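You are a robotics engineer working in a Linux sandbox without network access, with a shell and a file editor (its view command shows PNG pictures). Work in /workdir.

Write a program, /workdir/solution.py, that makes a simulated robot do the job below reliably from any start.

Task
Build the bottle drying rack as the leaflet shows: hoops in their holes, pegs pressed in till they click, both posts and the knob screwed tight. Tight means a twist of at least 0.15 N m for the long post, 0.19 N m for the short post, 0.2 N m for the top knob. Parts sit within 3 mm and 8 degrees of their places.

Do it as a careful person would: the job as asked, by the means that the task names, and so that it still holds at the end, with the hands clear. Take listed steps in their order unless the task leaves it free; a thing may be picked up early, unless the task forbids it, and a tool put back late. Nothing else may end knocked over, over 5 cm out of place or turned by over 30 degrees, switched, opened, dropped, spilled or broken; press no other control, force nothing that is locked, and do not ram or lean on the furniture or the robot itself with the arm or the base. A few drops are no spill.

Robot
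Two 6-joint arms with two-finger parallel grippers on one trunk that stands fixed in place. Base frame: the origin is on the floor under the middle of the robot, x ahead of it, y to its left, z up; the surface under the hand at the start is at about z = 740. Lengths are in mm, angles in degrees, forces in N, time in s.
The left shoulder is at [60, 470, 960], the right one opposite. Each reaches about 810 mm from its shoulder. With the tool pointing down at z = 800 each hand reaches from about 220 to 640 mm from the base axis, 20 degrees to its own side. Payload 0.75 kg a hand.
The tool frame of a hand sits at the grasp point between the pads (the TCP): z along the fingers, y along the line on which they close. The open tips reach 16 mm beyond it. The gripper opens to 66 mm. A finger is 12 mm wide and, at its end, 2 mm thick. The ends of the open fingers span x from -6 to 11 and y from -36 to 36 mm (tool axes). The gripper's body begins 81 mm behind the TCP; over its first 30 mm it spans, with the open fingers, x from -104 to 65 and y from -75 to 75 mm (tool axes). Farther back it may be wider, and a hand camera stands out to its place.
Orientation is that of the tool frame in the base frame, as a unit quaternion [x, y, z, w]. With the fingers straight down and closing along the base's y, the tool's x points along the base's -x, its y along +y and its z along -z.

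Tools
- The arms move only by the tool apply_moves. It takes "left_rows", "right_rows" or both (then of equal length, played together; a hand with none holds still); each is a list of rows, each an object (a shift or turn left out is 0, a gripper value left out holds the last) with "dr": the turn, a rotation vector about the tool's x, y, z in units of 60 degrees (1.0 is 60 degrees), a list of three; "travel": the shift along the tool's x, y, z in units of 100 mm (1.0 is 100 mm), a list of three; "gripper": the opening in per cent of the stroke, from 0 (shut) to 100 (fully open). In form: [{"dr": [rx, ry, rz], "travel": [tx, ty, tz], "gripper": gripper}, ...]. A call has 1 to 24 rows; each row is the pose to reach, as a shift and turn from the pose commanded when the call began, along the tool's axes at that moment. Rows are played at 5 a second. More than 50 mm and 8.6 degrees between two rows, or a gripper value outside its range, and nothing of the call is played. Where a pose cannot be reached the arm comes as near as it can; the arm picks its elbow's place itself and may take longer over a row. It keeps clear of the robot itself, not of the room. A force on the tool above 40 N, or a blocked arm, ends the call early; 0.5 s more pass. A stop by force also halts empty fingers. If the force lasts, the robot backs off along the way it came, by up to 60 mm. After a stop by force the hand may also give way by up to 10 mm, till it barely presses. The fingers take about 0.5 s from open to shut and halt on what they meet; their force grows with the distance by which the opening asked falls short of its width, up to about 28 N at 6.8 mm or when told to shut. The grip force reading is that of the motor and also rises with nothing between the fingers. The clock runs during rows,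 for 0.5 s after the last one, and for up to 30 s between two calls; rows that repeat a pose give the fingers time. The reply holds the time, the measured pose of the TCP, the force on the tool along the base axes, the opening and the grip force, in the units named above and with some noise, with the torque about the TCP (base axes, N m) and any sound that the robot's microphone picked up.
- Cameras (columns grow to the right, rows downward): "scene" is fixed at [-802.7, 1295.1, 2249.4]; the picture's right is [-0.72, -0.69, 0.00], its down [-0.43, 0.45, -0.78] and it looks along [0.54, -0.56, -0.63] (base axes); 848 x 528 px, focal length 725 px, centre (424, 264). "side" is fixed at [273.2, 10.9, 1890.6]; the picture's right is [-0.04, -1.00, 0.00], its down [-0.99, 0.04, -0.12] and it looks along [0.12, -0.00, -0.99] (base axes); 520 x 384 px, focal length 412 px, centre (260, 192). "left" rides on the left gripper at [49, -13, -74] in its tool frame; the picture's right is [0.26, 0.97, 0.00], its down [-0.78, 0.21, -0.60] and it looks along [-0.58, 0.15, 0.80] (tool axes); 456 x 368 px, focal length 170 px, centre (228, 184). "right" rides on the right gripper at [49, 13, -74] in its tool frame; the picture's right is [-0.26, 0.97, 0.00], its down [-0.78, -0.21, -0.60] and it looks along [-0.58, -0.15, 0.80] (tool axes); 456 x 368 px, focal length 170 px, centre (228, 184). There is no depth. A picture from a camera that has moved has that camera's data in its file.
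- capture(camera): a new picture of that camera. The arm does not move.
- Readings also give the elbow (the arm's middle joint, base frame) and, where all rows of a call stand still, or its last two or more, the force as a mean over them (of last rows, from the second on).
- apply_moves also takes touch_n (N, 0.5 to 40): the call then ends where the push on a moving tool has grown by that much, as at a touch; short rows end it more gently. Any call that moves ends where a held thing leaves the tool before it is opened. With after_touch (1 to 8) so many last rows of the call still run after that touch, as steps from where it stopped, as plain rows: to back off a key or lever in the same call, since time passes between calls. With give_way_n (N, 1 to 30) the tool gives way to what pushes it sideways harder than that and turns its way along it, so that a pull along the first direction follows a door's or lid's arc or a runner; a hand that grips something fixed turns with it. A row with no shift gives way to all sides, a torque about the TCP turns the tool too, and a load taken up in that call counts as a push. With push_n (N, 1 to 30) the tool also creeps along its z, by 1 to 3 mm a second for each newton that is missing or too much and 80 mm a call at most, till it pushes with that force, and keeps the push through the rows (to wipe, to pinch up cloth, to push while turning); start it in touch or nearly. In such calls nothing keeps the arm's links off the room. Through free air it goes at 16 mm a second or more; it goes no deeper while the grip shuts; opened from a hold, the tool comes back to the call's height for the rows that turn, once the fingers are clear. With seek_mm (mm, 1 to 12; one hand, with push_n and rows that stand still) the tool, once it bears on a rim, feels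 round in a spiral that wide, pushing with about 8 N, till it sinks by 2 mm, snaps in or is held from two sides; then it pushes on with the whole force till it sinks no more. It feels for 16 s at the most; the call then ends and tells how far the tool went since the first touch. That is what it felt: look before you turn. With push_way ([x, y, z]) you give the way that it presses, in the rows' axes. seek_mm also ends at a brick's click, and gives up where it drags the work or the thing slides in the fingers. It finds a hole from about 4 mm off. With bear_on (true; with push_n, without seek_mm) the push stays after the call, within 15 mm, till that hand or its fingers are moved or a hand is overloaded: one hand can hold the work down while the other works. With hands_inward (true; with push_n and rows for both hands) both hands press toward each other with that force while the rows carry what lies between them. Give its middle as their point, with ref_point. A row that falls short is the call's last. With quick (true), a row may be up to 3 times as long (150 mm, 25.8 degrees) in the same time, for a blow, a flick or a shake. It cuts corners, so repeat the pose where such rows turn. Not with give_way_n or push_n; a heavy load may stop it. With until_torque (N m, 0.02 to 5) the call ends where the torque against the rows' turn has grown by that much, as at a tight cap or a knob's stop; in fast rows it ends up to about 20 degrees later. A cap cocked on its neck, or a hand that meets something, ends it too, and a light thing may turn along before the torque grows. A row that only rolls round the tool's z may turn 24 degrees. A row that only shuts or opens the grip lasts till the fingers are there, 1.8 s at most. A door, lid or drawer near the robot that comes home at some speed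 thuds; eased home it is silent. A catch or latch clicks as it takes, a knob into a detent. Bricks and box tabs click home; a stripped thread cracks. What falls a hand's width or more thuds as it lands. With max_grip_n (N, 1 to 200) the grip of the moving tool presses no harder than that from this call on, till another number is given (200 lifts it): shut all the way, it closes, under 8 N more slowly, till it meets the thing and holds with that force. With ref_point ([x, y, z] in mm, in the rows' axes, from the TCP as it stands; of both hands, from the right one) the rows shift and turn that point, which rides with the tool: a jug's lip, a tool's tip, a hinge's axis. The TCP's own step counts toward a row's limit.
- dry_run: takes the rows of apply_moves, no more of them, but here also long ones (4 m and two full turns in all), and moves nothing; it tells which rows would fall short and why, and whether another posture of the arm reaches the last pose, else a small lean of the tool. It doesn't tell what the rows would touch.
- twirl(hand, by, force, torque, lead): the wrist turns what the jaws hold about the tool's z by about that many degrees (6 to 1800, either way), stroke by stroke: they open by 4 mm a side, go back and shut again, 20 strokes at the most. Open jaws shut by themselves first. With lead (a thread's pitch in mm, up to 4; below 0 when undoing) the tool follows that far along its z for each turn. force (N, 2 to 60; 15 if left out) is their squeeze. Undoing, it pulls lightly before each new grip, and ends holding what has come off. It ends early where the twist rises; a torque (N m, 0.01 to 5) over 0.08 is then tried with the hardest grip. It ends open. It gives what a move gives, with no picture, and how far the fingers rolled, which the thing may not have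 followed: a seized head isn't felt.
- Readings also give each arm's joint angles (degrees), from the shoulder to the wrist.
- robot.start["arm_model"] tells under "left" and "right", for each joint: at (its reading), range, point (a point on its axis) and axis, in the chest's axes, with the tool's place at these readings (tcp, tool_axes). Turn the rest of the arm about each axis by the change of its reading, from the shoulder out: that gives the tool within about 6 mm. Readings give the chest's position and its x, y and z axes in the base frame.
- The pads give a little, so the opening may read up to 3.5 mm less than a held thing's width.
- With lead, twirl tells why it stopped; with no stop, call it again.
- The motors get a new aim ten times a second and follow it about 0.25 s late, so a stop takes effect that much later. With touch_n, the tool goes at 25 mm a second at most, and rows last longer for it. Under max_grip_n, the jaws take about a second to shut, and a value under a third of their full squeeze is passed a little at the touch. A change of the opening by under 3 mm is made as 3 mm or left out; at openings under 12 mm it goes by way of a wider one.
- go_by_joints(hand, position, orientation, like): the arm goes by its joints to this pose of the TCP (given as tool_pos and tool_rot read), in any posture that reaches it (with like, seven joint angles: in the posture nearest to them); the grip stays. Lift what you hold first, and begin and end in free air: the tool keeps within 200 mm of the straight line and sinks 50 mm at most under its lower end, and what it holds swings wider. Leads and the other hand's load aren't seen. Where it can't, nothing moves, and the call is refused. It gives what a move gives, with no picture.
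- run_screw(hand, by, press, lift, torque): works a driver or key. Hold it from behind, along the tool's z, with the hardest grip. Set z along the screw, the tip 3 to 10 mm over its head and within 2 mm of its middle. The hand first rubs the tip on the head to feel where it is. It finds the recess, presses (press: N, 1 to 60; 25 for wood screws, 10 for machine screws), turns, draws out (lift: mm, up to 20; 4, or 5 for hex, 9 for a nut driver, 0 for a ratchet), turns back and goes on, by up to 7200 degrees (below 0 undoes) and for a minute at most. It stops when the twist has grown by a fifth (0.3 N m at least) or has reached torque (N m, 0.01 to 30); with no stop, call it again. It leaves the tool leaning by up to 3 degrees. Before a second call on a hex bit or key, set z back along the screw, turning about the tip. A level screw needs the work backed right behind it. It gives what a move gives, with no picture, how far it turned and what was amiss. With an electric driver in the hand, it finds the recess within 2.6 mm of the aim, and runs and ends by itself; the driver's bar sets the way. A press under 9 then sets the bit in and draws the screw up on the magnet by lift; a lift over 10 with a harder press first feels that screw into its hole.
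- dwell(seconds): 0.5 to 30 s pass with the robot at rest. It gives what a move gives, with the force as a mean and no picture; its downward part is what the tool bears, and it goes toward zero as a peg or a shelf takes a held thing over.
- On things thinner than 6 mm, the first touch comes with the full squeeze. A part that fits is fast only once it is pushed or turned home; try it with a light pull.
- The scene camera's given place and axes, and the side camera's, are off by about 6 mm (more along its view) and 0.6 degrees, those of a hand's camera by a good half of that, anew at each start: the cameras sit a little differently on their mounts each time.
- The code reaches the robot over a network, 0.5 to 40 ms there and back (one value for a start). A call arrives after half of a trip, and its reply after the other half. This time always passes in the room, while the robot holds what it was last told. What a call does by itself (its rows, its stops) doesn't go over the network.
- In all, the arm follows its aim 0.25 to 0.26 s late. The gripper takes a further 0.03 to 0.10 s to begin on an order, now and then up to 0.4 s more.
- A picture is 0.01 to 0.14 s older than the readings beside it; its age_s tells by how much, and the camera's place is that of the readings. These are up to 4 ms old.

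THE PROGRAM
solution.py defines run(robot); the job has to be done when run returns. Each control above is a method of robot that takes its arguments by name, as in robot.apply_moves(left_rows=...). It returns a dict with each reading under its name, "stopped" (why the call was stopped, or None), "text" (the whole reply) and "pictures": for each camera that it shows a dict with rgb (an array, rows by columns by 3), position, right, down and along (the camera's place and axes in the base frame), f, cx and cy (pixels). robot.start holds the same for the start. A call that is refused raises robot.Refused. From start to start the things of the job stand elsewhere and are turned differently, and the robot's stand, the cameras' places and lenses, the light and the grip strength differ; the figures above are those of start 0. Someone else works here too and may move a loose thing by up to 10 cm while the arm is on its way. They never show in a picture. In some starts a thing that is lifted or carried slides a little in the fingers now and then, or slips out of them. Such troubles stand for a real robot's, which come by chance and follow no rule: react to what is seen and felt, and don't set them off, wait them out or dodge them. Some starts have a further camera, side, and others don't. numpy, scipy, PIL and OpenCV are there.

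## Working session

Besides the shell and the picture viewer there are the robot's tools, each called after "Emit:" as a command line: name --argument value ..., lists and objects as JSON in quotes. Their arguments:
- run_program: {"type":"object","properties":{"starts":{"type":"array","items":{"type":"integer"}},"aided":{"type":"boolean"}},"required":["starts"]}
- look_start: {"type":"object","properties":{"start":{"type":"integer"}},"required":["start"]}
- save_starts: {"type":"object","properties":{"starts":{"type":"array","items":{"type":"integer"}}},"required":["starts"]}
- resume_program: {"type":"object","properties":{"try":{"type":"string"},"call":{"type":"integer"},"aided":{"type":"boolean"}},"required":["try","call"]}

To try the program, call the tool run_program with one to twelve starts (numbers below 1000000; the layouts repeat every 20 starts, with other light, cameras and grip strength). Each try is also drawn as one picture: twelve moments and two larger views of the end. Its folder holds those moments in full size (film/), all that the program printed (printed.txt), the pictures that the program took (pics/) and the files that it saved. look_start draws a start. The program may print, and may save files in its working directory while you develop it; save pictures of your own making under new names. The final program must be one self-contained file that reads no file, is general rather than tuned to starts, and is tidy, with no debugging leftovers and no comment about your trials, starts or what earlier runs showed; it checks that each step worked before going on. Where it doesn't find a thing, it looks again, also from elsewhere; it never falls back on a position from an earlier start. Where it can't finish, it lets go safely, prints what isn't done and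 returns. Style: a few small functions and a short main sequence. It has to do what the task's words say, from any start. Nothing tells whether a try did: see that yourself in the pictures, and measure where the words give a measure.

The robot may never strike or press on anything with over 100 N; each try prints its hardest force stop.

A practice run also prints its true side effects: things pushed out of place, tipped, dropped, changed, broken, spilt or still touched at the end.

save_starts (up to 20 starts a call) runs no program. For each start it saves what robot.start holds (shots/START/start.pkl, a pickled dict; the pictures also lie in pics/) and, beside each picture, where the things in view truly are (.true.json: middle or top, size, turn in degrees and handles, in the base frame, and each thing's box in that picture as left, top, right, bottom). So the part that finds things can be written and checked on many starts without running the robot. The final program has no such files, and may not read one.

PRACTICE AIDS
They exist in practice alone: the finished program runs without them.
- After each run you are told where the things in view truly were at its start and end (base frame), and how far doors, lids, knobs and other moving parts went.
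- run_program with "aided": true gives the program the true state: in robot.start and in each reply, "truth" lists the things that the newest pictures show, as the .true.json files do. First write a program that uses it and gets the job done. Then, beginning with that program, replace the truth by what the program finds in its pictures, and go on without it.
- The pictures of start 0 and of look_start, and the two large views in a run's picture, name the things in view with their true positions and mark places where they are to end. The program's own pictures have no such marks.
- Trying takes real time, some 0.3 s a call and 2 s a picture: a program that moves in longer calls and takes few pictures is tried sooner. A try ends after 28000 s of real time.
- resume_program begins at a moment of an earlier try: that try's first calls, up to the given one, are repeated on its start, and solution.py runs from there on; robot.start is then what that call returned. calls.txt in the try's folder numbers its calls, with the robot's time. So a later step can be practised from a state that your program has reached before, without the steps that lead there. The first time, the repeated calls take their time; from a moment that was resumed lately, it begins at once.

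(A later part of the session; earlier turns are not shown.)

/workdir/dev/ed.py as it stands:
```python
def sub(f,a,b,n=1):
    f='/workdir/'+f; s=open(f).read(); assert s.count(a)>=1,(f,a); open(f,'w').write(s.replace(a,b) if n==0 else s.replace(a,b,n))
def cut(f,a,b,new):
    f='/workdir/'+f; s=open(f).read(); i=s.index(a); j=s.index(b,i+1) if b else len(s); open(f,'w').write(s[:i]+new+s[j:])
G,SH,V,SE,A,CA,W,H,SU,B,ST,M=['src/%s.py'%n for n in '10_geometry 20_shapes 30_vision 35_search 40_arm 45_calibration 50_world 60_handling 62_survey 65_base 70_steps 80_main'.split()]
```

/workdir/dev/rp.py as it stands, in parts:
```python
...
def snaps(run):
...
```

Emit:
run_program --starts '[100,101,103,104,106,108,109,114,116,117]' --aided true

```text
start 100: the program ran to its end; ended at 2739 s after 1740 calls; force stops 0; side effects: none; picture: runs/016_start100/film.png
truly, at the start (base frame, mm): rack base middle [428.0, 7.0, 755.0], turned -84.0 degrees; lid hoop middle [379.0, 458.0, 783.0], turned -109.0 degrees; lid hoop middle [356.0, 392.0, 783.0], turned -109.0 degrees; lid hoop middle [334.0, 326.0, 783.0], turned -109.0 degrees; yellow crown middle [385.0, -275.0, 761.0], turned -90.0 degrees; blue crown middle [417.0, -370.0, 761.0], turned 78.0 degrees; long green peg middle [535.0, 405.0, 817.0], turned -109.0 degrees; long green peg middle [512.0, 339.0, 817.0], turned -109.0 degrees; long green peg middle [490.0, 272.0, 817.0], turned -109.0 degrees; short orange peg middle [469.0, 428.0, 789.0], turned -109.0 degrees; short orange peg middle [446.0, 361.0, 789.0], turned -109.0 degrees; short orange peg middle [423.0, 295.0, 789.0], turned -109.0 degrees; long post middle [525.0, -245.0, 804.0], turned -90.0 degrees; short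 post middle [363.0, -500.0, 753.0], turned 149.0 degrees; top knob middle [465.0, -241.0, 761.0], turned 119.0 degrees; peg insert middle [423.0, 369.0, 749.0], turned -109.0 degrees
truly, at the end (base frame, mm): rack base middle [381.0, -43.0, 758.0], turned -121.0 degrees; lid hoop middle [268.0, -138.0, 796.0], turned -121.0 degrees; lid hoop middle [309.0, -69.0, 796.0], turned -121.0 degrees; lid hoop middle [288.0, -103.0, 796.0], turned -121.0 degrees; yellow crown middle [357.0, -152.0, 872.0], turned -26.0 degrees; blue crown middle [356.0, -149.0, 941.0], turned 19.0 degrees; long green peg middle [429.0, -54.0, 834.0], turned -130.0 degrees; long green peg middle [496.0, 57.0, 834.0], turned -146.0 degrees; long green peg middle [463.0, 2.0, 834.0], turned -118.0 degrees; short orange peg middle [349.0, -6.0, 803.0], turned -171.0 degrees; short orange peg middle [416.0, 106.0, 803.0], turned -140.0 degrees; short orange peg middle [382.0, 50.0, 803.0], turned -124.0 degrees; long post middle [359.0, -152.0, 821.0], turned -69.0 degrees; short post middle [357.0, -150.0, 910.0], turned -24.0 degrees; top knob middle [356.0, -149.0, 955.0], turned 52.0 degrees; peg insert middle [423.0, 369.0, 749.0], turned -109.0 degrees
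press_peg: the green peg is not where it was seen
press_peg: the green peg is not where it was seen
press_peg: no green peg is to be seen
press_peg: the green peg is not where it was seen
start_thread: the top knob does not go in
start_thread: the top knob does not go in
start_thread: the top knob does not go in
start_thread: the top knob does not go in
tighten: the top knob does not get tight
tighten: the top knob does not get tight
tighten: the top knob does not get tight
tighten: the top knob does not get tight
tighten: the top knob does not get tight
tighten: the top knob does not get tight
Not done: tighten failed 6 times. Not in place: []

start 101: the program ran to its end; ended at 1670 s after 1147 calls; force stops 0; side effects: none; picture: runs/016_start101/film.png
truly, at the start (base frame, mm): rack base middle [565.0, 74.0, 755.0], turned -99.0 degrees; lid hoop middle [409.0, 486.0, 783.0], turned -85.0 degrees; lid hoop middle [415.0, 416.0, 783.0], turned -85.0 degrees; lid hoop middle [421.0, 347.0, 783.0], turned -85.0 degrees; yellow crown middle [467.0, -219.0, 761.0], turned 97.0 degrees; blue crown middle [455.0, -335.0, 761.0], turned -90.0 degrees; long green peg middle [574.0, 500.0, 817.0], turned -85.0 degrees; long green peg middle [579.0, 430.0, 817.0], turned -85.0 degrees; long green peg middle [585.0, 361.0, 817.0], turned -85.0 degrees; short orange peg middle [504.0, 494.0, 789.0], turned -85.0 degrees; short orange peg middle [510.0, 424.0, 789.0], turned -85.0 degrees; short orange peg middle [516.0, 355.0, 789.0], turned -85.0 degrees; long post middle [575.0, -195.0, 804.0], turned -90.0 degrees; short post middle [461.0, -446.0, 753.0], turned 126.0 degrees; top knob middle [536.0, -416.0, 756.0], turned -44.0 degrees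; peg insert middle [485.0, 422.0, 749.0], turned -85.0 degrees
truly, at the end (base frame, mm): rack base middle [375.0, 3.0, 758.0], turned -91.0 degrees; lid hoop middle [325.0, -56.0, 797.0], turned -91.0 degrees; lid hoop middle [325.0, -95.0, 798.0], turned -91.0 degrees; lid hoop middle [324.0, -136.0, 798.0], turned -91.0 degrees; yellow crown middle [410.0, -101.0, 872.0], turned 178.0 degrees; blue crown middle [408.0, -101.0, 941.0], turned 12.0 degrees; long green peg middle [427.0, 147.0, 831.0], turned -145.0 degrees; long green peg middle [426.0, 82.0, 832.0], turned -150.0 degrees; long green peg middle [424.0, 17.0, 833.0], turned -136.0 degrees; short orange peg middle [333.0, 149.0, 802.0], turned -123.0 degrees; short orange peg middle [331.0, 84.0, 803.0], turned -148.0 degrees; short orange peg middle [329.0, 19.0, 803.0], turned -133.0 degrees; long post middle [411.0, -103.0, 821.0], turned 132.0 degrees; short post middle [410.0, -102.0, 910.0], turned -141.0 degrees; top knob middle [502.0, -501.0, 756.0], turned -115.0 degrees; peg insert middle [479.0, 422.0, 749.0], turned -84.0 degrees
start_thread: the top knob does not go in
start_thread: the top knob does not go in
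start_thread: the top knob does not go in
start_thread: the top knob does not go in
start_thread: the top knob does not go in
start_thread: the top knob does not go in
Not done: start_thread failed 6 times. Not in place: [top knob]

start 103: the program ran to its end; ended at 1312 s after 750 calls; force stops 0; side effects: none; picture: runs/016_start103/film.png
truly, at the start (base frame, mm): rack base middle [498.0, -58.0, 755.0], turned 92.0 degrees; lid hoop middle [343.0, 339.0, 783.0], turned -84.0 degrees; lid hoop middle [350.0, 269.0, 783.0], turned -84.0 degrees; lid hoop middle [358.0, 199.0, 783.0], turned -84.0 degrees; yellow crown middle [392.0, -361.0, 761.0], turned -43.0 degrees; blue crown middle [405.0, -485.0, 761.0], turned -90.0 degrees; long green peg middle [507.0, 357.0, 817.0], turned -84.0 degrees; long green peg middle [514.0, 288.0, 817.0], turned -84.0 degrees; long green peg middle [522.0, 218.0, 817.0], turned -84.0 degrees; short orange peg middle [437.0, 349.0, 789.0], turned -84.0 degrees; short orange peg middle [445.0, 280.0, 789.0], turned -84.0 degrees; short orange peg middle [453.0, 210.0, 789.0], turned -84.0 degrees; long post middle [525.0, -345.0, 804.0], turned -90.0 degrees; short post middle [326.0, -581.0, 753.0], turned -30.0 degrees; top knob middle [593.0, -282.0, 756.0], turned 116.0 degrees; peg insert middle [420.0, 277.0, 749.0], turned -84.0 degrees
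truly, at the end (base frame, mm): rack base middle [382.0, -64.0, 755.0], turned -75.0 degrees; lid hoop middle [373.0, -212.0, 795.0], turned 105.0 degrees; lid hoop middle [363.0, -173.0, 795.0], turned 105.0 degrees; lid hoop middle [353.0, -134.0, 795.0], turned 105.0 degrees; yellow crown middle [392.0, -361.0, 761.0], turned -43.0 degrees; blue crown middle [405.0, -485.0, 761.0], turned -90.0 degrees; long green peg middle [393.0, 89.0, 829.0], turned -120.0 degrees; long green peg middle [410.0, 26.0, 829.0], turned -118.0 degrees; long green peg middle [426.0, -36.0, 829.0], turned -135.0 degrees; short orange peg middle [301.0, 64.0, 802.0], turned -133.0 degrees; short orange peg middle [318.0, 1.0, 802.0], turned -111.0 degrees; short orange peg middle [335.0, -62.0, 802.0], turned -93.0 degrees; long post middle [448.0, -155.0, 823.0], turned -66.0 degrees; short post middle [326.0, -581.0, 753.0], turned -30.0 degrees; top knob middle [477.0, -622.0, 756.0], turned -32.0 degrees; tree insert middle [440.0, -420.0, 744.0], turned -90.0 degrees
count_parts: no orange peg is to be seen
press_peg: the rack base is not where it was seen
press_peg: the rack base is not where it was seen
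start_thread: the right arm stopped in row 7 (right hand): the held thing left the tool; the commanded pose is now the measured one
start_thread: no short post is to be seen
start_thread: no short post is to be seen
start_thread: no long post is to be seen
start_thread: no short post is to be seen
start_thread: no long post is to be seen
Not done: start_thread failed 6 times. Not in place: [yellow crown, blue crown, top knob, long post, short post]

start 104: the program ran to its end; ended at 735 s after 437 calls; force stops 0; side effects: none; picture: runs/016_start104/film.png
truly, at the start (base frame, mm): rack base middle [382.0, 35.0, 755.0], turned -93.0 degrees; lid hoop middle [293.0, 451.0, 783.0], turned -88.0 degrees; lid hoop middle [295.0, 381.0, 783.0], turned -88.0 degrees; lid hoop middle [297.0, 311.0, 783.0], turned -88.0 degrees; yellow crown middle [335.0, -275.0, 761.0], turned -90.0 degrees; blue crown middle [355.0, -385.0, 761.0], turned -90.0 degrees; long green peg middle [458.0, 455.0, 817.0], turned -88.0 degrees; long green peg middle [460.0, 385.0, 817.0], turned -88.0 degrees; long green peg middle [462.0, 315.0, 817.0], turned -88.0 degrees; short orange peg middle [388.0, 453.0, 789.0], turned -88.0 degrees; short orange peg middle [390.0, 383.0, 789.0], turned -88.0 degrees; short orange peg middle [392.0, 313.0, 789.0], turned -88.0 degrees; long post middle [475.0, -245.0, 804.0], turned -90.0 degrees; short post middle [595.0, -288.0, 753.0], turned 132.0 degrees; top knob middle [361.0, -499.0, 756.0], turned 97.0 degrees; peg insert middle [365.0, 383.0, 749.0], turned -88.0 degrees
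truly, at the end (base frame, mm): rack base middle [335.0, 55.0, 755.0], turned -101.0 degrees; lid hoop middle [277.0, 6.0, 795.0], turned -101.0 degrees; lid hoop middle [269.0, -34.0, 795.0], turned -101.0 degrees; lid hoop middle [262.0, -69.0, 795.0], turned -101.0 degrees; yellow crown middle [335.0, -275.0, 761.0], turned -90.0 degrees; blue crown middle [355.0, -385.0, 761.0], turned -90.0 degrees; long green peg middle [413.0, 188.0, 829.0], turned -103.0 degrees; long green peg middle [400.0, 124.0, 829.0], turned -148.0 degrees; long green peg middle [387.0, 60.0, 829.0], turned -133.0 degrees; short orange peg middle [320.0, 207.0, 802.0], turned -137.0 degrees; short orange peg middle [307.0, 143.0, 801.0], turned -131.0 degrees; short orange peg middle [294.0, 79.0, 802.0], turned -119.0 degrees; long post middle [354.0, -56.0, 823.0], turned -78.0 degrees; short post middle [595.0, -288.0, 753.0], turned 132.0 degrees; top knob middle [361.0, -499.0, 756.0], turned 97.0 degrees; tree insert middle [390.0, -320.0, 744.0], turned -90.0 degrees
start_thread: the right arm stopped in row 7 (right hand): the held thing left the tool; the commanded pose is now the measured one
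start_thread: there is no way to bring the long post to its place
start_thread: the long post is not where it was seen
start_thread: no short post is to be seen
start_thread: the long post is not where it was seen
start_thread: the long post is not where it was seen
Not done: start_thread failed 6 times. Not in place: [yellow crown, blue crown, top knob, long post, short post]
CRASH

start 106: the program ran to its end; ended at 795 s after 470 calls; force stops 0; side effects: none; picture: runs/016_start106/film.png
truly, at the start (base frame, mm): rack base middle [458.0, -32.0, 755.0], turned -63.0 degrees; lid hoop middle [363.0, 388.0, 783.0], turned -87.0 degrees; lid hoop middle [366.0, 318.0, 783.0], turned -87.0 degrees; lid hoop middle [370.0, 248.0, 783.0], turned -87.0 degrees; yellow crown middle [383.0, -329.0, 761.0], turned -90.0 degrees; blue crown middle [403.0, -439.0, 761.0], turned -90.0 degrees; long green peg middle [527.0, 396.0, 817.0], turned -87.0 degrees; long green peg middle [531.0, 327.0, 817.0], turned -87.0 degrees; long green peg middle [535.0, 257.0, 817.0], turned -87.0 degrees; short orange peg middle [457.0, 393.0, 789.0], turned -87.0 degrees; short orange peg middle [461.0, 323.0, 789.0], turned -87.0 degrees; short orange peg middle [465.0, 253.0, 789.0], turned -87.0 degrees; long post middle [523.0, -299.0, 804.0], turned -90.0 degrees; short post middle [523.0, -374.0, 784.0], turned -90.0 degrees; top knob middle [523.0, -449.0, 761.0], turned -90.0 degrees; peg insert middle [436.0, 322.0, 749.0], turned -87.0 degrees
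truly, at the end (base frame, mm): rack base middle [409.0, 1.0, 755.0], turned -123.0 degrees; lid hoop middle [336.0, -24.0, 795.0], turned -123.0 degrees; lid hoop middle [314.0, -57.0, 795.0], turned -123.0 degrees; lid hoop middle [292.0, -91.0, 795.0], turned 57.0 degrees; yellow crown middle [383.0, -329.0, 761.0], turned -90.0 degrees; blue crown middle [403.0, -439.0, 761.0], turned -90.0 degrees; long green peg middle [530.0, 94.0, 829.0], turned -124.0 degrees; long green peg middle [495.0, 40.0, 829.0], turned -122.0 degrees; long green peg middle [459.0, -14.0, 829.0], turned -126.0 degrees; short orange peg middle [450.0, 147.0, 802.0], turned -126.0 degrees; short orange peg middle [414.0, 92.0, 802.0], turned -125.0 degrees; short orange peg middle [379.0, 38.0, 801.0], turned -128.0 degrees; long post middle [385.0, -109.0, 823.0], turned -62.0 degrees; short post middle [523.0, -374.0, 784.0], turned -90.0 degrees; top knob middle [523.0, -449.0, 761.0], turned -90.0 degrees; tree insert middle [438.0, -374.0, 744.0], turned -90.0 degrees
start_thread: the right arm stopped in row 7 (right hand): the held thing left the tool; the commanded pose is now the measured one
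start_thread: no long post is to be seen
start_thread: no long post is to be seen
start_thread: no long post is to be seen
start_thread: no long post is to be seen
start_thread: no long post is to be seen
Not done: start_thread failed 6 times. Not in place: [yellow crown, blue crown, top knob, long post, short post]

start 108: the program ran to its end; ended at 1816 s after 1221 calls; force stops 0; side effects: none; picture: runs/016_start108/film.png
truly, at the start (base frame, mm): rack base middle [508.0, -130.0, 755.0], turned -89.0 degrees; lid hoop middle [401.0, 290.0, 783.0], turned -95.0 degrees; lid hoop middle [395.0, 220.0, 783.0], turned -95.0 degrees; lid hoop middle [388.0, 150.0, 783.0], turned -95.0 degrees; yellow crown middle [435.0, -425.0, 761.0], turned -90.0 degrees; blue crown middle [455.0, -535.0, 761.0], turned -90.0 degrees; long green peg middle [566.0, 275.0, 817.0], turned -95.0 degrees; long green peg middle [559.0, 205.0, 817.0], turned -95.0 degrees; long green peg middle [553.0, 135.0, 817.0], turned -95.0 degrees; short orange peg middle [496.0, 281.0, 789.0], turned -95.0 degrees; short orange peg middle [489.0, 211.0, 789.0], turned -95.0 degrees; short orange peg middle [483.0, 142.0, 789.0], turned -95.0 degrees; long post middle [575.0, -395.0, 804.0], turned -90.0 degrees; short post middle [711.0, -376.0, 753.0], turned 24.0 degrees; top knob middle [366.0, -256.0, 756.0], turned -148.0 degrees; peg insert middle [465.0, 214.0, 749.0], turned -95.0 degrees
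truly, at the end (base frame, mm): rack base middle [361.0, -151.0, 755.0], turned -99.0 degrees; lid hoop middle [294.0, -282.0, 795.0], turned -98.0 degrees; lid hoop middle [299.0, -242.0, 795.0], turned -98.0 degrees; lid hoop middle [306.0, -203.0, 795.0], turned -99.0 degrees; yellow crown middle [386.0, -261.0, 868.0], turned -98.0 degrees; blue crown middle [385.0, -261.0, 937.0], turned -90.0 degrees; long green peg middle [432.0, -15.0, 829.0], turned -153.0 degrees; long green peg middle [422.0, -79.0, 829.0], turned -140.0 degrees; long green peg middle [413.0, -144.0, 829.0], turned -148.0 degrees; short orange peg middle [338.0, 0.0, 801.0], turned -139.0 degrees; short orange peg middle [328.0, -65.0, 802.0], turned -141.0 degrees; short orange peg middle [319.0, -129.0, 801.0], turned -115.0 degrees; long post middle [385.0, -260.0, 817.0], turned -76.0 degrees; short post middle [385.0, -260.0, 906.0], turned 58.0 degrees; top knob middle [503.0, -548.0, 761.0], turned 178.0 degrees; tree insert middle [492.0, -467.0, 744.0], turned -90.0 degrees
start_thread: the top knob does not go in
start_thread: the top knob does not go in
start_thread: the top knob does not go in
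start_thread: the top knob does not go in
start_thread: the top knob does not go in
start_thread: the top knob does not go in
Not done: start_thread failed 6 times. Not in place: [top knob]

start 109: the program ran to its end; ended at 1689 s after 1135 calls; force stops 0; side effects: none; picture: runs/016_start109/film.png
truly, at the start (base frame, mm): rack base middle [434.0, -87.0, 755.0], turned -93.0 degrees; lid hoop middle [377.0, 351.0, 783.0], turned -94.0 degrees; lid hoop middle [372.0, 281.0, 783.0], turned -94.0 degrees; lid hoop middle [367.0, 212.0, 783.0], turned -94.0 degrees; yellow crown middle [384.0, -366.0, 761.0], turned -89.0 degrees; blue crown middle [403.0, -473.0, 761.0], turned -88.0 degrees; long green peg middle [541.0, 339.0, 817.0], turned -94.0 degrees; long green peg middle [536.0, 270.0, 817.0], turned -94.0 degrees; long green peg middle [531.0, 200.0, 817.0], turned -94.0 degrees; short orange peg middle [471.0, 344.0, 789.0], turned -94.0 degrees; short orange peg middle [466.0, 275.0, 789.0], turned -94.0 degrees; short orange peg middle [461.0, 205.0, 789.0], turned -94.0 degrees; long post middle [523.0, -334.0, 804.0], turned -89.0 degrees; short post middle [462.0, -490.0, 758.0], turned 126.0 degrees; top knob middle [471.0, -611.0, 756.0], turned 138.0 degrees; peg insert middle [441.0, 276.0, 749.0], turned -94.0 degrees
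truly, at the end (base frame, mm): rack base middle [356.0, -129.0, 755.0], turned -112.0 degrees; lid hoop middle [290.0, -168.0, 795.0], turned -112.0 degrees; lid hoop middle [276.0, -205.0, 795.0], turned -112.0 degrees; lid hoop middle [259.0, -245.0, 795.0], turned -112.0 degrees; yellow crown middle [353.0, -242.0, 868.0], turned -19.0 degrees; blue crown middle [354.0, -242.0, 937.0], turned -26.0 degrees; long green peg middle [457.0, -14.0, 829.0], turned -114.0 degrees; long green peg middle [432.0, -74.0, 829.0], turned -132.0 degrees; long green peg middle [408.0, -135.0, 829.0], turned -142.0 degrees; short orange peg middle [369.0, 22.0, 801.0], turned -148.0 degrees; short orange peg middle [344.0, -38.0, 801.0], turned -125.0 degrees; short orange peg middle [320.0, -99.0, 801.0], turned -138.0 degrees; long post middle [354.0, -242.0, 817.0], turned -79.0 degrees; short post middle [354.0, -242.0, 906.0], turned -105.0 degrees; top knob middle [492.0, -384.0, 761.0], turned 157.0 degrees; tree insert middle [439.0, -444.0, 744.0], turned -84.0 degrees
start_thread: the top knob does not go in
start_thread: the top knob does not go in
start_thread: the top knob does not go in
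start_thread: the top knob does not go in
start_thread: the top knob does not go in
start_thread: the top knob does not go in
Not done: start_thread failed 6 times. Not in place: [top knob]

start 114: the program ran to its end; ended at 1988 s after 1317 calls; force stops 0; side effects: none; picture: runs/016_start114/film.png
truly, at the start (base frame, mm): rack base middle [506.0, 23.0, 755.0], turned -94.0 degrees; lid hoop middle [404.0, 458.0, 783.0], turned -92.0 degrees; lid hoop middle [402.0, 388.0, 783.0], turned -92.0 degrees; lid hoop middle [401.0, 318.0, 783.0], turned -92.0 degrees; yellow crown middle [464.0, -257.0, 761.0], turned 176.0 degrees; blue crown middle [491.0, -377.0, 761.0], turned -164.0 degrees; long green peg middle [569.0, 454.0, 817.0], turned -92.0 degrees; long green peg middle [567.0, 384.0, 817.0], turned -92.0 degrees; long green peg middle [566.0, 314.0, 817.0], turned -92.0 degrees; short orange peg middle [499.0, 456.0, 789.0], turned -92.0 degrees; short orange peg middle [497.0, 386.0, 789.0], turned -92.0 degrees; short orange peg middle [496.0, 316.0, 789.0], turned -92.0 degrees; long post middle [575.0, -245.0, 804.0], turned -90.0 degrees; short post middle [708.0, -183.0, 753.0], turned 27.0 degrees; top knob middle [533.0, -495.0, 756.0], turned -102.0 degrees; peg insert middle [472.0, 386.0, 749.0], turned -92.0 degrees
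truly, at the end (base frame, mm): rack base middle [395.0, 3.0, 755.0], turned -90.0 degrees; lid hoop middle [348.0, -56.0, 795.0], turned -90.0 degrees; lid hoop middle [348.0, -96.0, 795.0], turned -90.0 degrees; lid hoop middle [347.0, -136.0, 795.0], turned -90.0 degrees; yellow crown middle [434.0, -101.0, 868.0], turned -90.0 degrees; blue crown middle [433.0, -102.0, 937.0], turned -89.0 degrees; long green peg middle [446.0, 148.0, 829.0], turned -149.0 degrees; long green peg middle [445.0, 83.0, 829.0], turned -124.0 degrees; long green peg middle [445.0, 18.0, 829.0], turned -136.0 degrees; short orange peg middle [351.0, 149.0, 801.0], turned -132.0 degrees; short orange peg middle [350.0, 84.0, 802.0], turned -118.0 degrees; short orange peg middle [350.0, 19.0, 801.0], turned -138.0 degrees; long post middle [434.0, -102.0, 817.0], turned 151.0 degrees; short post middle [434.0, -102.0, 906.0], turned 147.0 degrees; top knob middle [484.0, -333.0, 761.0], turned 56.0 degrees; peg insert middle [470.0, 387.0, 749.0], turned -91.0 degrees
count_parts: no short post is to be seen
count_parts: no short post is to be seen
start_thread: the right arm stopped in row 13 (right hand): the held thing left the tool; the commanded pose is now the measured one
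start_thread: the top knob does not go in
start_thread: the top knob does not go in
start_thread: the top knob does not go in
start_thread: the top knob does not go in
start_thread: the top knob does not go in
Not done: start_thread failed 6 times. Not in place: [top knob]

start 116: the program ran to its end; ended at 1285 s after 830 calls; force stops 0; side effects: none; picture: runs/016_start116/film.png
truly, at the start (base frame, mm): rack base middle [506.0, -49.0, 755.0], turned -94.0 degrees; lid hoop middle [421.0, 401.0, 783.0], turned -104.0 degrees; lid hoop middle [404.0, 333.0, 783.0], turned -104.0 degrees; lid hoop middle [388.0, 265.0, 783.0], turned -104.0 degrees; yellow crown middle [483.0, -331.0, 761.0], turned 171.0 degrees; blue crown middle [455.0, -435.0, 761.0], turned -90.0 degrees; long green peg middle [582.0, 361.0, 817.0], turned -104.0 degrees; long green peg middle [565.0, 293.0, 817.0], turned -104.0 degrees; long green peg middle [548.0, 225.0, 817.0], turned -104.0 degrees; short orange peg middle [514.0, 378.0, 789.0], turned -104.0 degrees; short orange peg middle [497.0, 310.0, 789.0], turned -104.0 degrees; short orange peg middle [480.0, 242.0, 789.0], turned -104.0 degrees; long post middle [575.0, -295.0, 804.0], turned -90.0 degrees; short post middle [575.0, -370.0, 784.0], turned -90.0 degrees; top knob middle [658.0, -109.0, 756.0], turned -148.0 degrees; peg insert middle [472.0, 316.0, 749.0], turned -104.0 degrees
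truly, at the end (base frame, mm): rack base middle [407.0, -54.0, 758.0], turned -114.0 degrees; lid hoop middle [337.0, -89.0, 794.0], turned -114.0 degrees; lid hoop middle [321.0, -126.0, 794.0], turned 66.0 degrees; lid hoop middle [305.0, -163.0, 793.0], turned 66.0 degrees; yellow crown middle [394.0, -165.0, 872.0], turned -114.0 degrees; blue crown middle [390.0, -164.0, 941.0], turned -37.0 degrees; long green peg middle [507.0, 59.0, 836.0], turned -130.0 degrees; long green peg middle [481.0, -1.0, 836.0], turned -131.0 degrees; long green peg middle [454.0, -60.0, 835.0], turned -132.0 degrees; short orange peg middle [422.0, 98.0, 803.0], turned -127.0 degrees; short orange peg middle [396.0, 38.0, 803.0], turned -135.0 degrees; short orange peg middle [369.0, -21.0, 802.0], turned -130.0 degrees; long post middle [398.0, -165.0, 821.0], turned -70.0 degrees; short post middle [393.0, -164.0, 909.0], turned -81.0 degrees; top knob middle [505.0, -553.0, 756.0], turned -26.0 degrees; tree insert middle [490.0, -372.0, 744.0], turned -90.0 degrees
start_thread: the top knob does not go in
start_thread: the top knob does not go in
start_thread: the top knob does not go in
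start_thread: the rack base is not where it was seen
start_thread: the rack base is not where it was seen
start_thread: the rack base is not where it was seen
Not done: start_thread failed 6 times. Not in place: [top knob]

start 117: the program ran to its end; ended at 983 s after 594 calls; force stops 0; side effects: none; picture: runs/016_start117/film.png
truly, at the start (base frame, mm): rack base middle [450.0, -71.0, 755.0], turned -81.0 degrees; lid hoop middle [302.0, 338.0, 783.0], turned -89.0 degrees; lid hoop middle [303.0, 268.0, 783.0], turned -89.0 degrees; lid hoop middle [304.0, 198.0, 783.0], turned -89.0 degrees; yellow crown middle [385.0, -381.0, 761.0], turned -13.0 degrees; blue crown middle [347.0, -484.0, 761.0], turned -91.0 degrees; long green peg middle [467.0, 341.0, 817.0], turned -89.0 degrees; long green peg middle [468.0, 271.0, 817.0], turned -89.0 degrees; long green peg middle [469.0, 201.0, 817.0], turned -89.0 degrees; short orange peg middle [397.0, 340.0, 789.0], turned -89.0 degrees; short orange peg middle [398.0, 270.0, 789.0], turned -89.0 degrees; short orange peg middle [399.0, 200.0, 789.0], turned -89.0 degrees; long post middle [470.0, -347.0, 804.0], turned -91.0 degrees; short post middle [346.0, -342.0, 758.0], turned -176.0 degrees; top knob middle [466.0, -497.0, 761.0], turned -91.0 degrees; peg insert middle [373.0, 269.0, 749.0], turned -89.0 degrees
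truly, at the end (base frame, mm): rack base middle [364.0, -39.0, 755.0], turned -139.0 degrees; lid hoop middle [288.0, -42.0, 795.0], turned -139.0 degrees; lid hoop middle [257.0, -69.0, 795.0], turned -139.0 degrees; lid hoop middle [227.0, -95.0, 795.0], turned -139.0 degrees; yellow crown middle [312.0, -137.0, 868.0], turned 42.0 degrees; blue crown middle [347.0, -484.0, 761.0], turned -91.0 degrees; long green peg middle [457.0, -24.0, 829.0], turned -83.0 degrees; long green peg middle [506.0, 19.0, 829.0], turned -155.0 degrees; long green peg middle [408.0, -66.0, 829.0], turned -140.0 degrees; short orange peg middle [395.0, 48.0, 801.0], turned -123.0 degrees; short orange peg middle [444.0, 91.0, 802.0], turned -97.0 degrees; short orange peg middle [346.0, 5.0, 802.0], turned -108.0 degrees; long post middle [311.0, -138.0, 817.0], turned -72.0 degrees; short post middle [346.0, -342.0, 758.0], turned -176.0 degrees; top knob middle [466.0, -497.0, 761.0], turned -91.0 degrees; tree insert middle [383.0, -420.0, 744.0], turned -91.0 degrees
tighten: the rack base is not where it was seen
start_thread: the right arm finds no clear way
start_thread: the right arm finds no clear way
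start_thread: the right arm finds no clear way
start_thread: the right arm finds no clear way
start_thread: the right arm finds no clear way
start_thread: the right arm finds no clear way
Not done: start_thread failed 6 times. Not in place: [blue crown, top knob, short post]
```

```bash
cd /workdir
python3 dev/st.py 016 | cut -c1-420; grep -A14 "pecks long" runs/016_start104/log.txt | head -16 | cut -c1-170; grep -A12 "pecks top" runs/016_start108/log.txt | head -40 | cut -c1-170; grep -A12 Traceback runs/016_start104/log.txt | tail -8
```

```text
100 DD h h h o@10 o@13 o@13 [204 pick the green peg is not where it was seen] [238 pick the green peg is not where it was seen] [270 count_parts no green peg is to be seen] g@13 g@13 [345 pick the green peg is not where it was seen] g@13 lp2 (3T0.00) y P sp (4T-0.33) b [687 start_thread the top knob does not go in] [779 start_thread the top knob does not go in] [879 start_thread the top knob does not go in] P [1023 s
101 DD h h h DD o@10 o@13 o@13 g2@16 g@13 g@13 lp2 (4T-0.32) y P sp (4F0.41) b [611 start_thread the top knob does not go in] [707 start_thread the top knob does not go in] [800 start_thread the top knob does not go in] P [938 start_thread the top knob does not go in] [1045 start_thread the top knob does not go in] [1135 start_thread the top knob does not go in] P END | 1147 1670
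103 [47 count_parts no orange peg is to be seen] P DD h h h DDDDDDDDDDDDDD [367 drag the rack base is not where it was seen] D [402 drag the rack base is not where it was seen] D o@13 o@13 o@10 g2@13 g@13 g@13 {605 [] stopped in row 7 (right hand): the held thing left the tool; the co} [605 roll the right arm stopped in row 7 (right hand): the held t] [638 count_parts no short post is to be seen] [666 count_parts no 
104 D h h h o@13 o@13 o@13 g@13 g@10 g@10 {264 [] stopped in row 7 (right hand): the held thing left the tool; the co} [264 roll the right arm stopped in row 7 (right hand): the held t] [297 start_thread there is no way to bring the long post to its p] [327 pick the long post is not where it was seen] [359 count_parts no short post is to be seen] [390 pick the long post is not where it was seen] [436 pick the long po
106 DDD h2 h h D o@19 o@13 o@13 g@13 g@16 g@13 {325 [] stopped in row 7 (right hand): the held thing left the tool; the co} [325 roll the right arm stopped in row 7 (right hand): the held t] [358 count_parts no long post is to be seen] [386 count_parts no long post is to be seen] [414 count_parts no long post is to be seen] [442 count_parts no long post is to be seen] [470 count_parts no long post is to be seen] END 
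108 P DDDDD h h h DDDDDD o@13 o@13 o@16 g@13 g@10 g2@13 lp (3T-0.31) y P P sp (4T-0.36) b [718 start_thread the top knob does not go in] [804 start_thread the top knob does not go in] [892 start_thread the top knob does not go in] P [1029 start_thread the top knob does not go in] [1119 start_thread the top knob does not go in] [1210 start_thread the top knob does not go in] P END | 1221 1816
109 DDD h h h2 DD o@16 o@13 o@13 g@13 g@13 g@13 lp (3T-0.27) y P sp (4F0.36) b [604 start_thread the top knob does not go in] [698 start_thread the top knob does not go in] [794 start_thread the top knob does not go in] P [931 start_thread the top knob does not go in] [1028 start_thread the top knob does not go in] [1124 start_thread the top knob does not go in] P END | 1135 1689
114 [49 count_parts no short post is to be seen] [77 count_parts no short post is to be seen] DD h h h DDDDD o@10 o@13 o@16 g@16 g@10 g@13 lp (4T0.07) y P P sp (4T-0.33) b {616 ['heard: thud'] stopped in row 13 (right hand): the held thing left th} [616 travel the right arm stopped in row 13 (right hand): the hel] P [791 start_thread the top knob does not go in] [888 start_thread the top knob does not go in] P [1058 
116 P DDD h2 h h DD o@16 o@10 o@13 g@13 g@16 g@13 lp (3F0.35) y sp (4T-0.09) b [611 start_thread the top knob does not go in] [704 start_thread the top knob does not go in] [804 start_thread the top knob does not go in] [809 recover the rack base is not where it was seen] [814 recover the rack base is not where it was seen] [819 recover the rack base is not where it was seen] P END | 830 1285
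117 DDD h h h o2@13 o2@13 o@13 g@13 g@16 g@13 {348 [] stopped in row 4 (right hand): the held thing left the tool; the co} lp2 [353 tighten the rack base is not where it was seen] (4T0.05) y [450 travel the right arm finds no clear way] [482 travel the right arm finds no clear way] [510 travel the right arm finds no clear way] [538 travel the right arm finds no clear way] [566 travel the right arm finds no clear way]
 256   406   pecks long post
 258   409   glance rack base 0.81/477 d[0.4 0.  0.1 0.2]
 258   409   check_grip -> ('long post 0.76/100 d[0.8 0.9 0.  0.2]', 'truth', ([369.0, -54.0, 852.0], -66.0, 0)) 
 260   411   glance rack base 0.83/501 d[-0.3 -0.1  0.1  0.1]
 260   411   check_grip -> ('long post 0.77/100 d[-0.   0.1  0.2  0.2]', 'truth', ([372.0, -55.0, 839.0], -66.0, 1)) 
 261   412   push foot [ 0.2 -0.6 15.1]
 262   414   push -> foot [ 0.6  0.7 10.1]F [0.9 1.  0.9] T -0.03 open 24.3 
 263   415   press -> 4 foot [-0.3 -0.6  5.6]F [-1.1 -4.4  0. ] T 0.03 open 24.3 
 264   417    !! [] stopped in row 7 (right hand): the held thing left the tool; the commanded pose is now the measured one
 264   417   TROUBLE in roll the right arm stopped in row 7 (right hand): the held thing left the tool; the commanded pose is now the measured one
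 264   417  recover 1
 297   475   locate_parts -> [('long post', np.float64(0.56), array([183., 159., 753., -34.,  90.])), ('short post', np.float64(0.76), array([ 567., -313.,  754.,   18., 
 297   475  recover -> ok cpu7
 297   475   plan -> none 
 297   475   plan -> none 
 630  1040   pecks top knob
 633  1048   glance rack base 0.84/635 d[-0.3 -0.1 -0.1  0.1]
 633  1048   check_grip -> ('top knob 0.91/53 d[ 0.8  0.  -0.1  0.5]', 'truth', ([438.0, -187.0, 979.0], -169.0, 1)) 
 635  1050   glance rack base 0.85/638 d[ 0.1  0.3 -0.1  0.1]
 635  1050   check_grip -> ('top knob 0.85/53 d[-0.1 -0.   0.   0.6]', 'truth', ([437.0, -189.0, 967.0], -169.0, 1)) 
 637  1053   push foot [-0.3  0.6 13.3]
 638  1054   push -> foot [ 0.5  0.2 10.7]F [3.1 2.4 2.5] T -0.07 open 30.7 
 639  1055   press -> 4 foot [-0.3  0.2 10.3]F [-2.8 -2.7  3.2] T 0.05 open 30.7 
 642  1059   glance rack base 0.83/636 d[-0.4 -0.3  0.   0.2]
 642  1059   check_grip -> ('top knob 0.89/53 d[-0.3  0.2 -0.1  1.5]', 'truth', ([438.0, -189.0, 982.0], -169.0, 1)) 
 644  1061   glance rack base 0.85/638 d[ 0.1  0.2 -0.1  0.1]
 644  1061   check_grip -> ('top knob 0.94/53 d[-0.1  0.   0.   0.3]', 'truth', ([435.0, -189.0, 967.0], -169.0, 0)) 
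 645  1062   push foot [ 0.4 -0.2 12.2]
--
 723  1161   pecks top knob
 725  1163   glance rack base 0.83/601 d[ 0.3 -0.4 -0.   0.1]
 725  1163   check_grip -> ('top knob 0.93/55 d[ 0.5 -0.1 -1.5  1.8]', 'truth', ([432.0, -201.0, 977.0], -172.0, 4)) 
 727  1165   glance rack base 0.83/601 d[-0.4  0.1 -0.1  0.1]
 727  1165   check_grip -> ('top knob 0.95/55 d[-0.1 -0.1 -0.   0.3]', 'truth', ([431.0, -199.0, 967.0], -172.0, 3)) 
 728  1167   push foot [-0.1  0.1 12.4]
 729  1168   push -> foot [ 0.1 -0.  10.3]F [4.3 2.4 1.9] T -0.03 open 30.7 
 730  1169   press -> 4 foot [ 0.4  0.2 10. ]F [-3.6 -3.8  2.6] T -0.04 open 30.7 
 733  1173   glance rack base 0.72/611 d[-1.1 -1.3  0.1  0.3]
 733  1173   check_grip -> ('top knob 0.96/55 d[-0.2  0.3 -0.1  0.9]', 'truth', ([431.0, -199.0, 982.0], -172.0, 1)) 
 735  1174   glance rack base 0.69/599 d[-0.1 -0.2  0.   0.1]
 735  1174   check_grip -> ('top knob 0.95/55 d[-0.1  0.  -0.1  0.6]', 'truth', ([429.0, -200.0, 969.0], -172.0, 2)) 
 736  1176   push foot [-0.7  0.7 12.5]
--
 809  1268   pecks top knob
 811  1272   glance rack base 0.69/533 d[ 0.3 -0.8  0.   0.1]
 811  1272   check_grip -> ('top knob 0.89/57 d[ 0.  -0.1  0.1  0.1]', 'truth', ([419.0, -213.0, 980.0], -174.0, 0)) 
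 813  1274   glance rack base 0.69/534 d[ 0.3  0.3 -0.1  0.2]
 813  1274   check_grip -> ('top knob 0.89/57 d[-0.1  0.1  0.1  0.2]', 'truth', ([421.0, -214.0, 966.0], -174.0, 0)) 
 815  1277   push foot [-0.3  0.4 11.9]
 816  1278   push -> foot [ 0.1  1.  10.1]F [-2.2 -1.5 10.9] T 0.04 open 30.7 
 817  1280   press -> 4 foot [-0.1  0.6 10. ]F [-2.4  0.2  8.8] T -0.06 open 30.4 
 820  1283   glance rack base 0.69/531 d[-1.2 -2.6  0.2  0.1]
 820  1283   check_grip -> ('top knob 0.93/58 d[-0.  -0.  -0.1  0.4]', 'truth', ([422.0, -214.0, 980.0], -174.0, 1)) 
 822  1285   glance rack base 0.69/527 d[0.3 0.2 0.  0.1]
 822  1285   check_grip -> ('top knob 0.89/57 d[ 0.  -0.  -0.1  0.2]', 'truth', ([419.0, -217.0, 968.0], -174.0, 1)) 
    stand_down(bench)
    ~~~~~~~~~~^^^^^^^
  File "solution.py", line 1604, in stand_down
    back_off(bench, arm)
    ~~~~~~~~^^^^^^^^^^^^
  File "solution.py", line 1571, in back_off
    let_go(arm)
    ~~~~~~^^^^^
```

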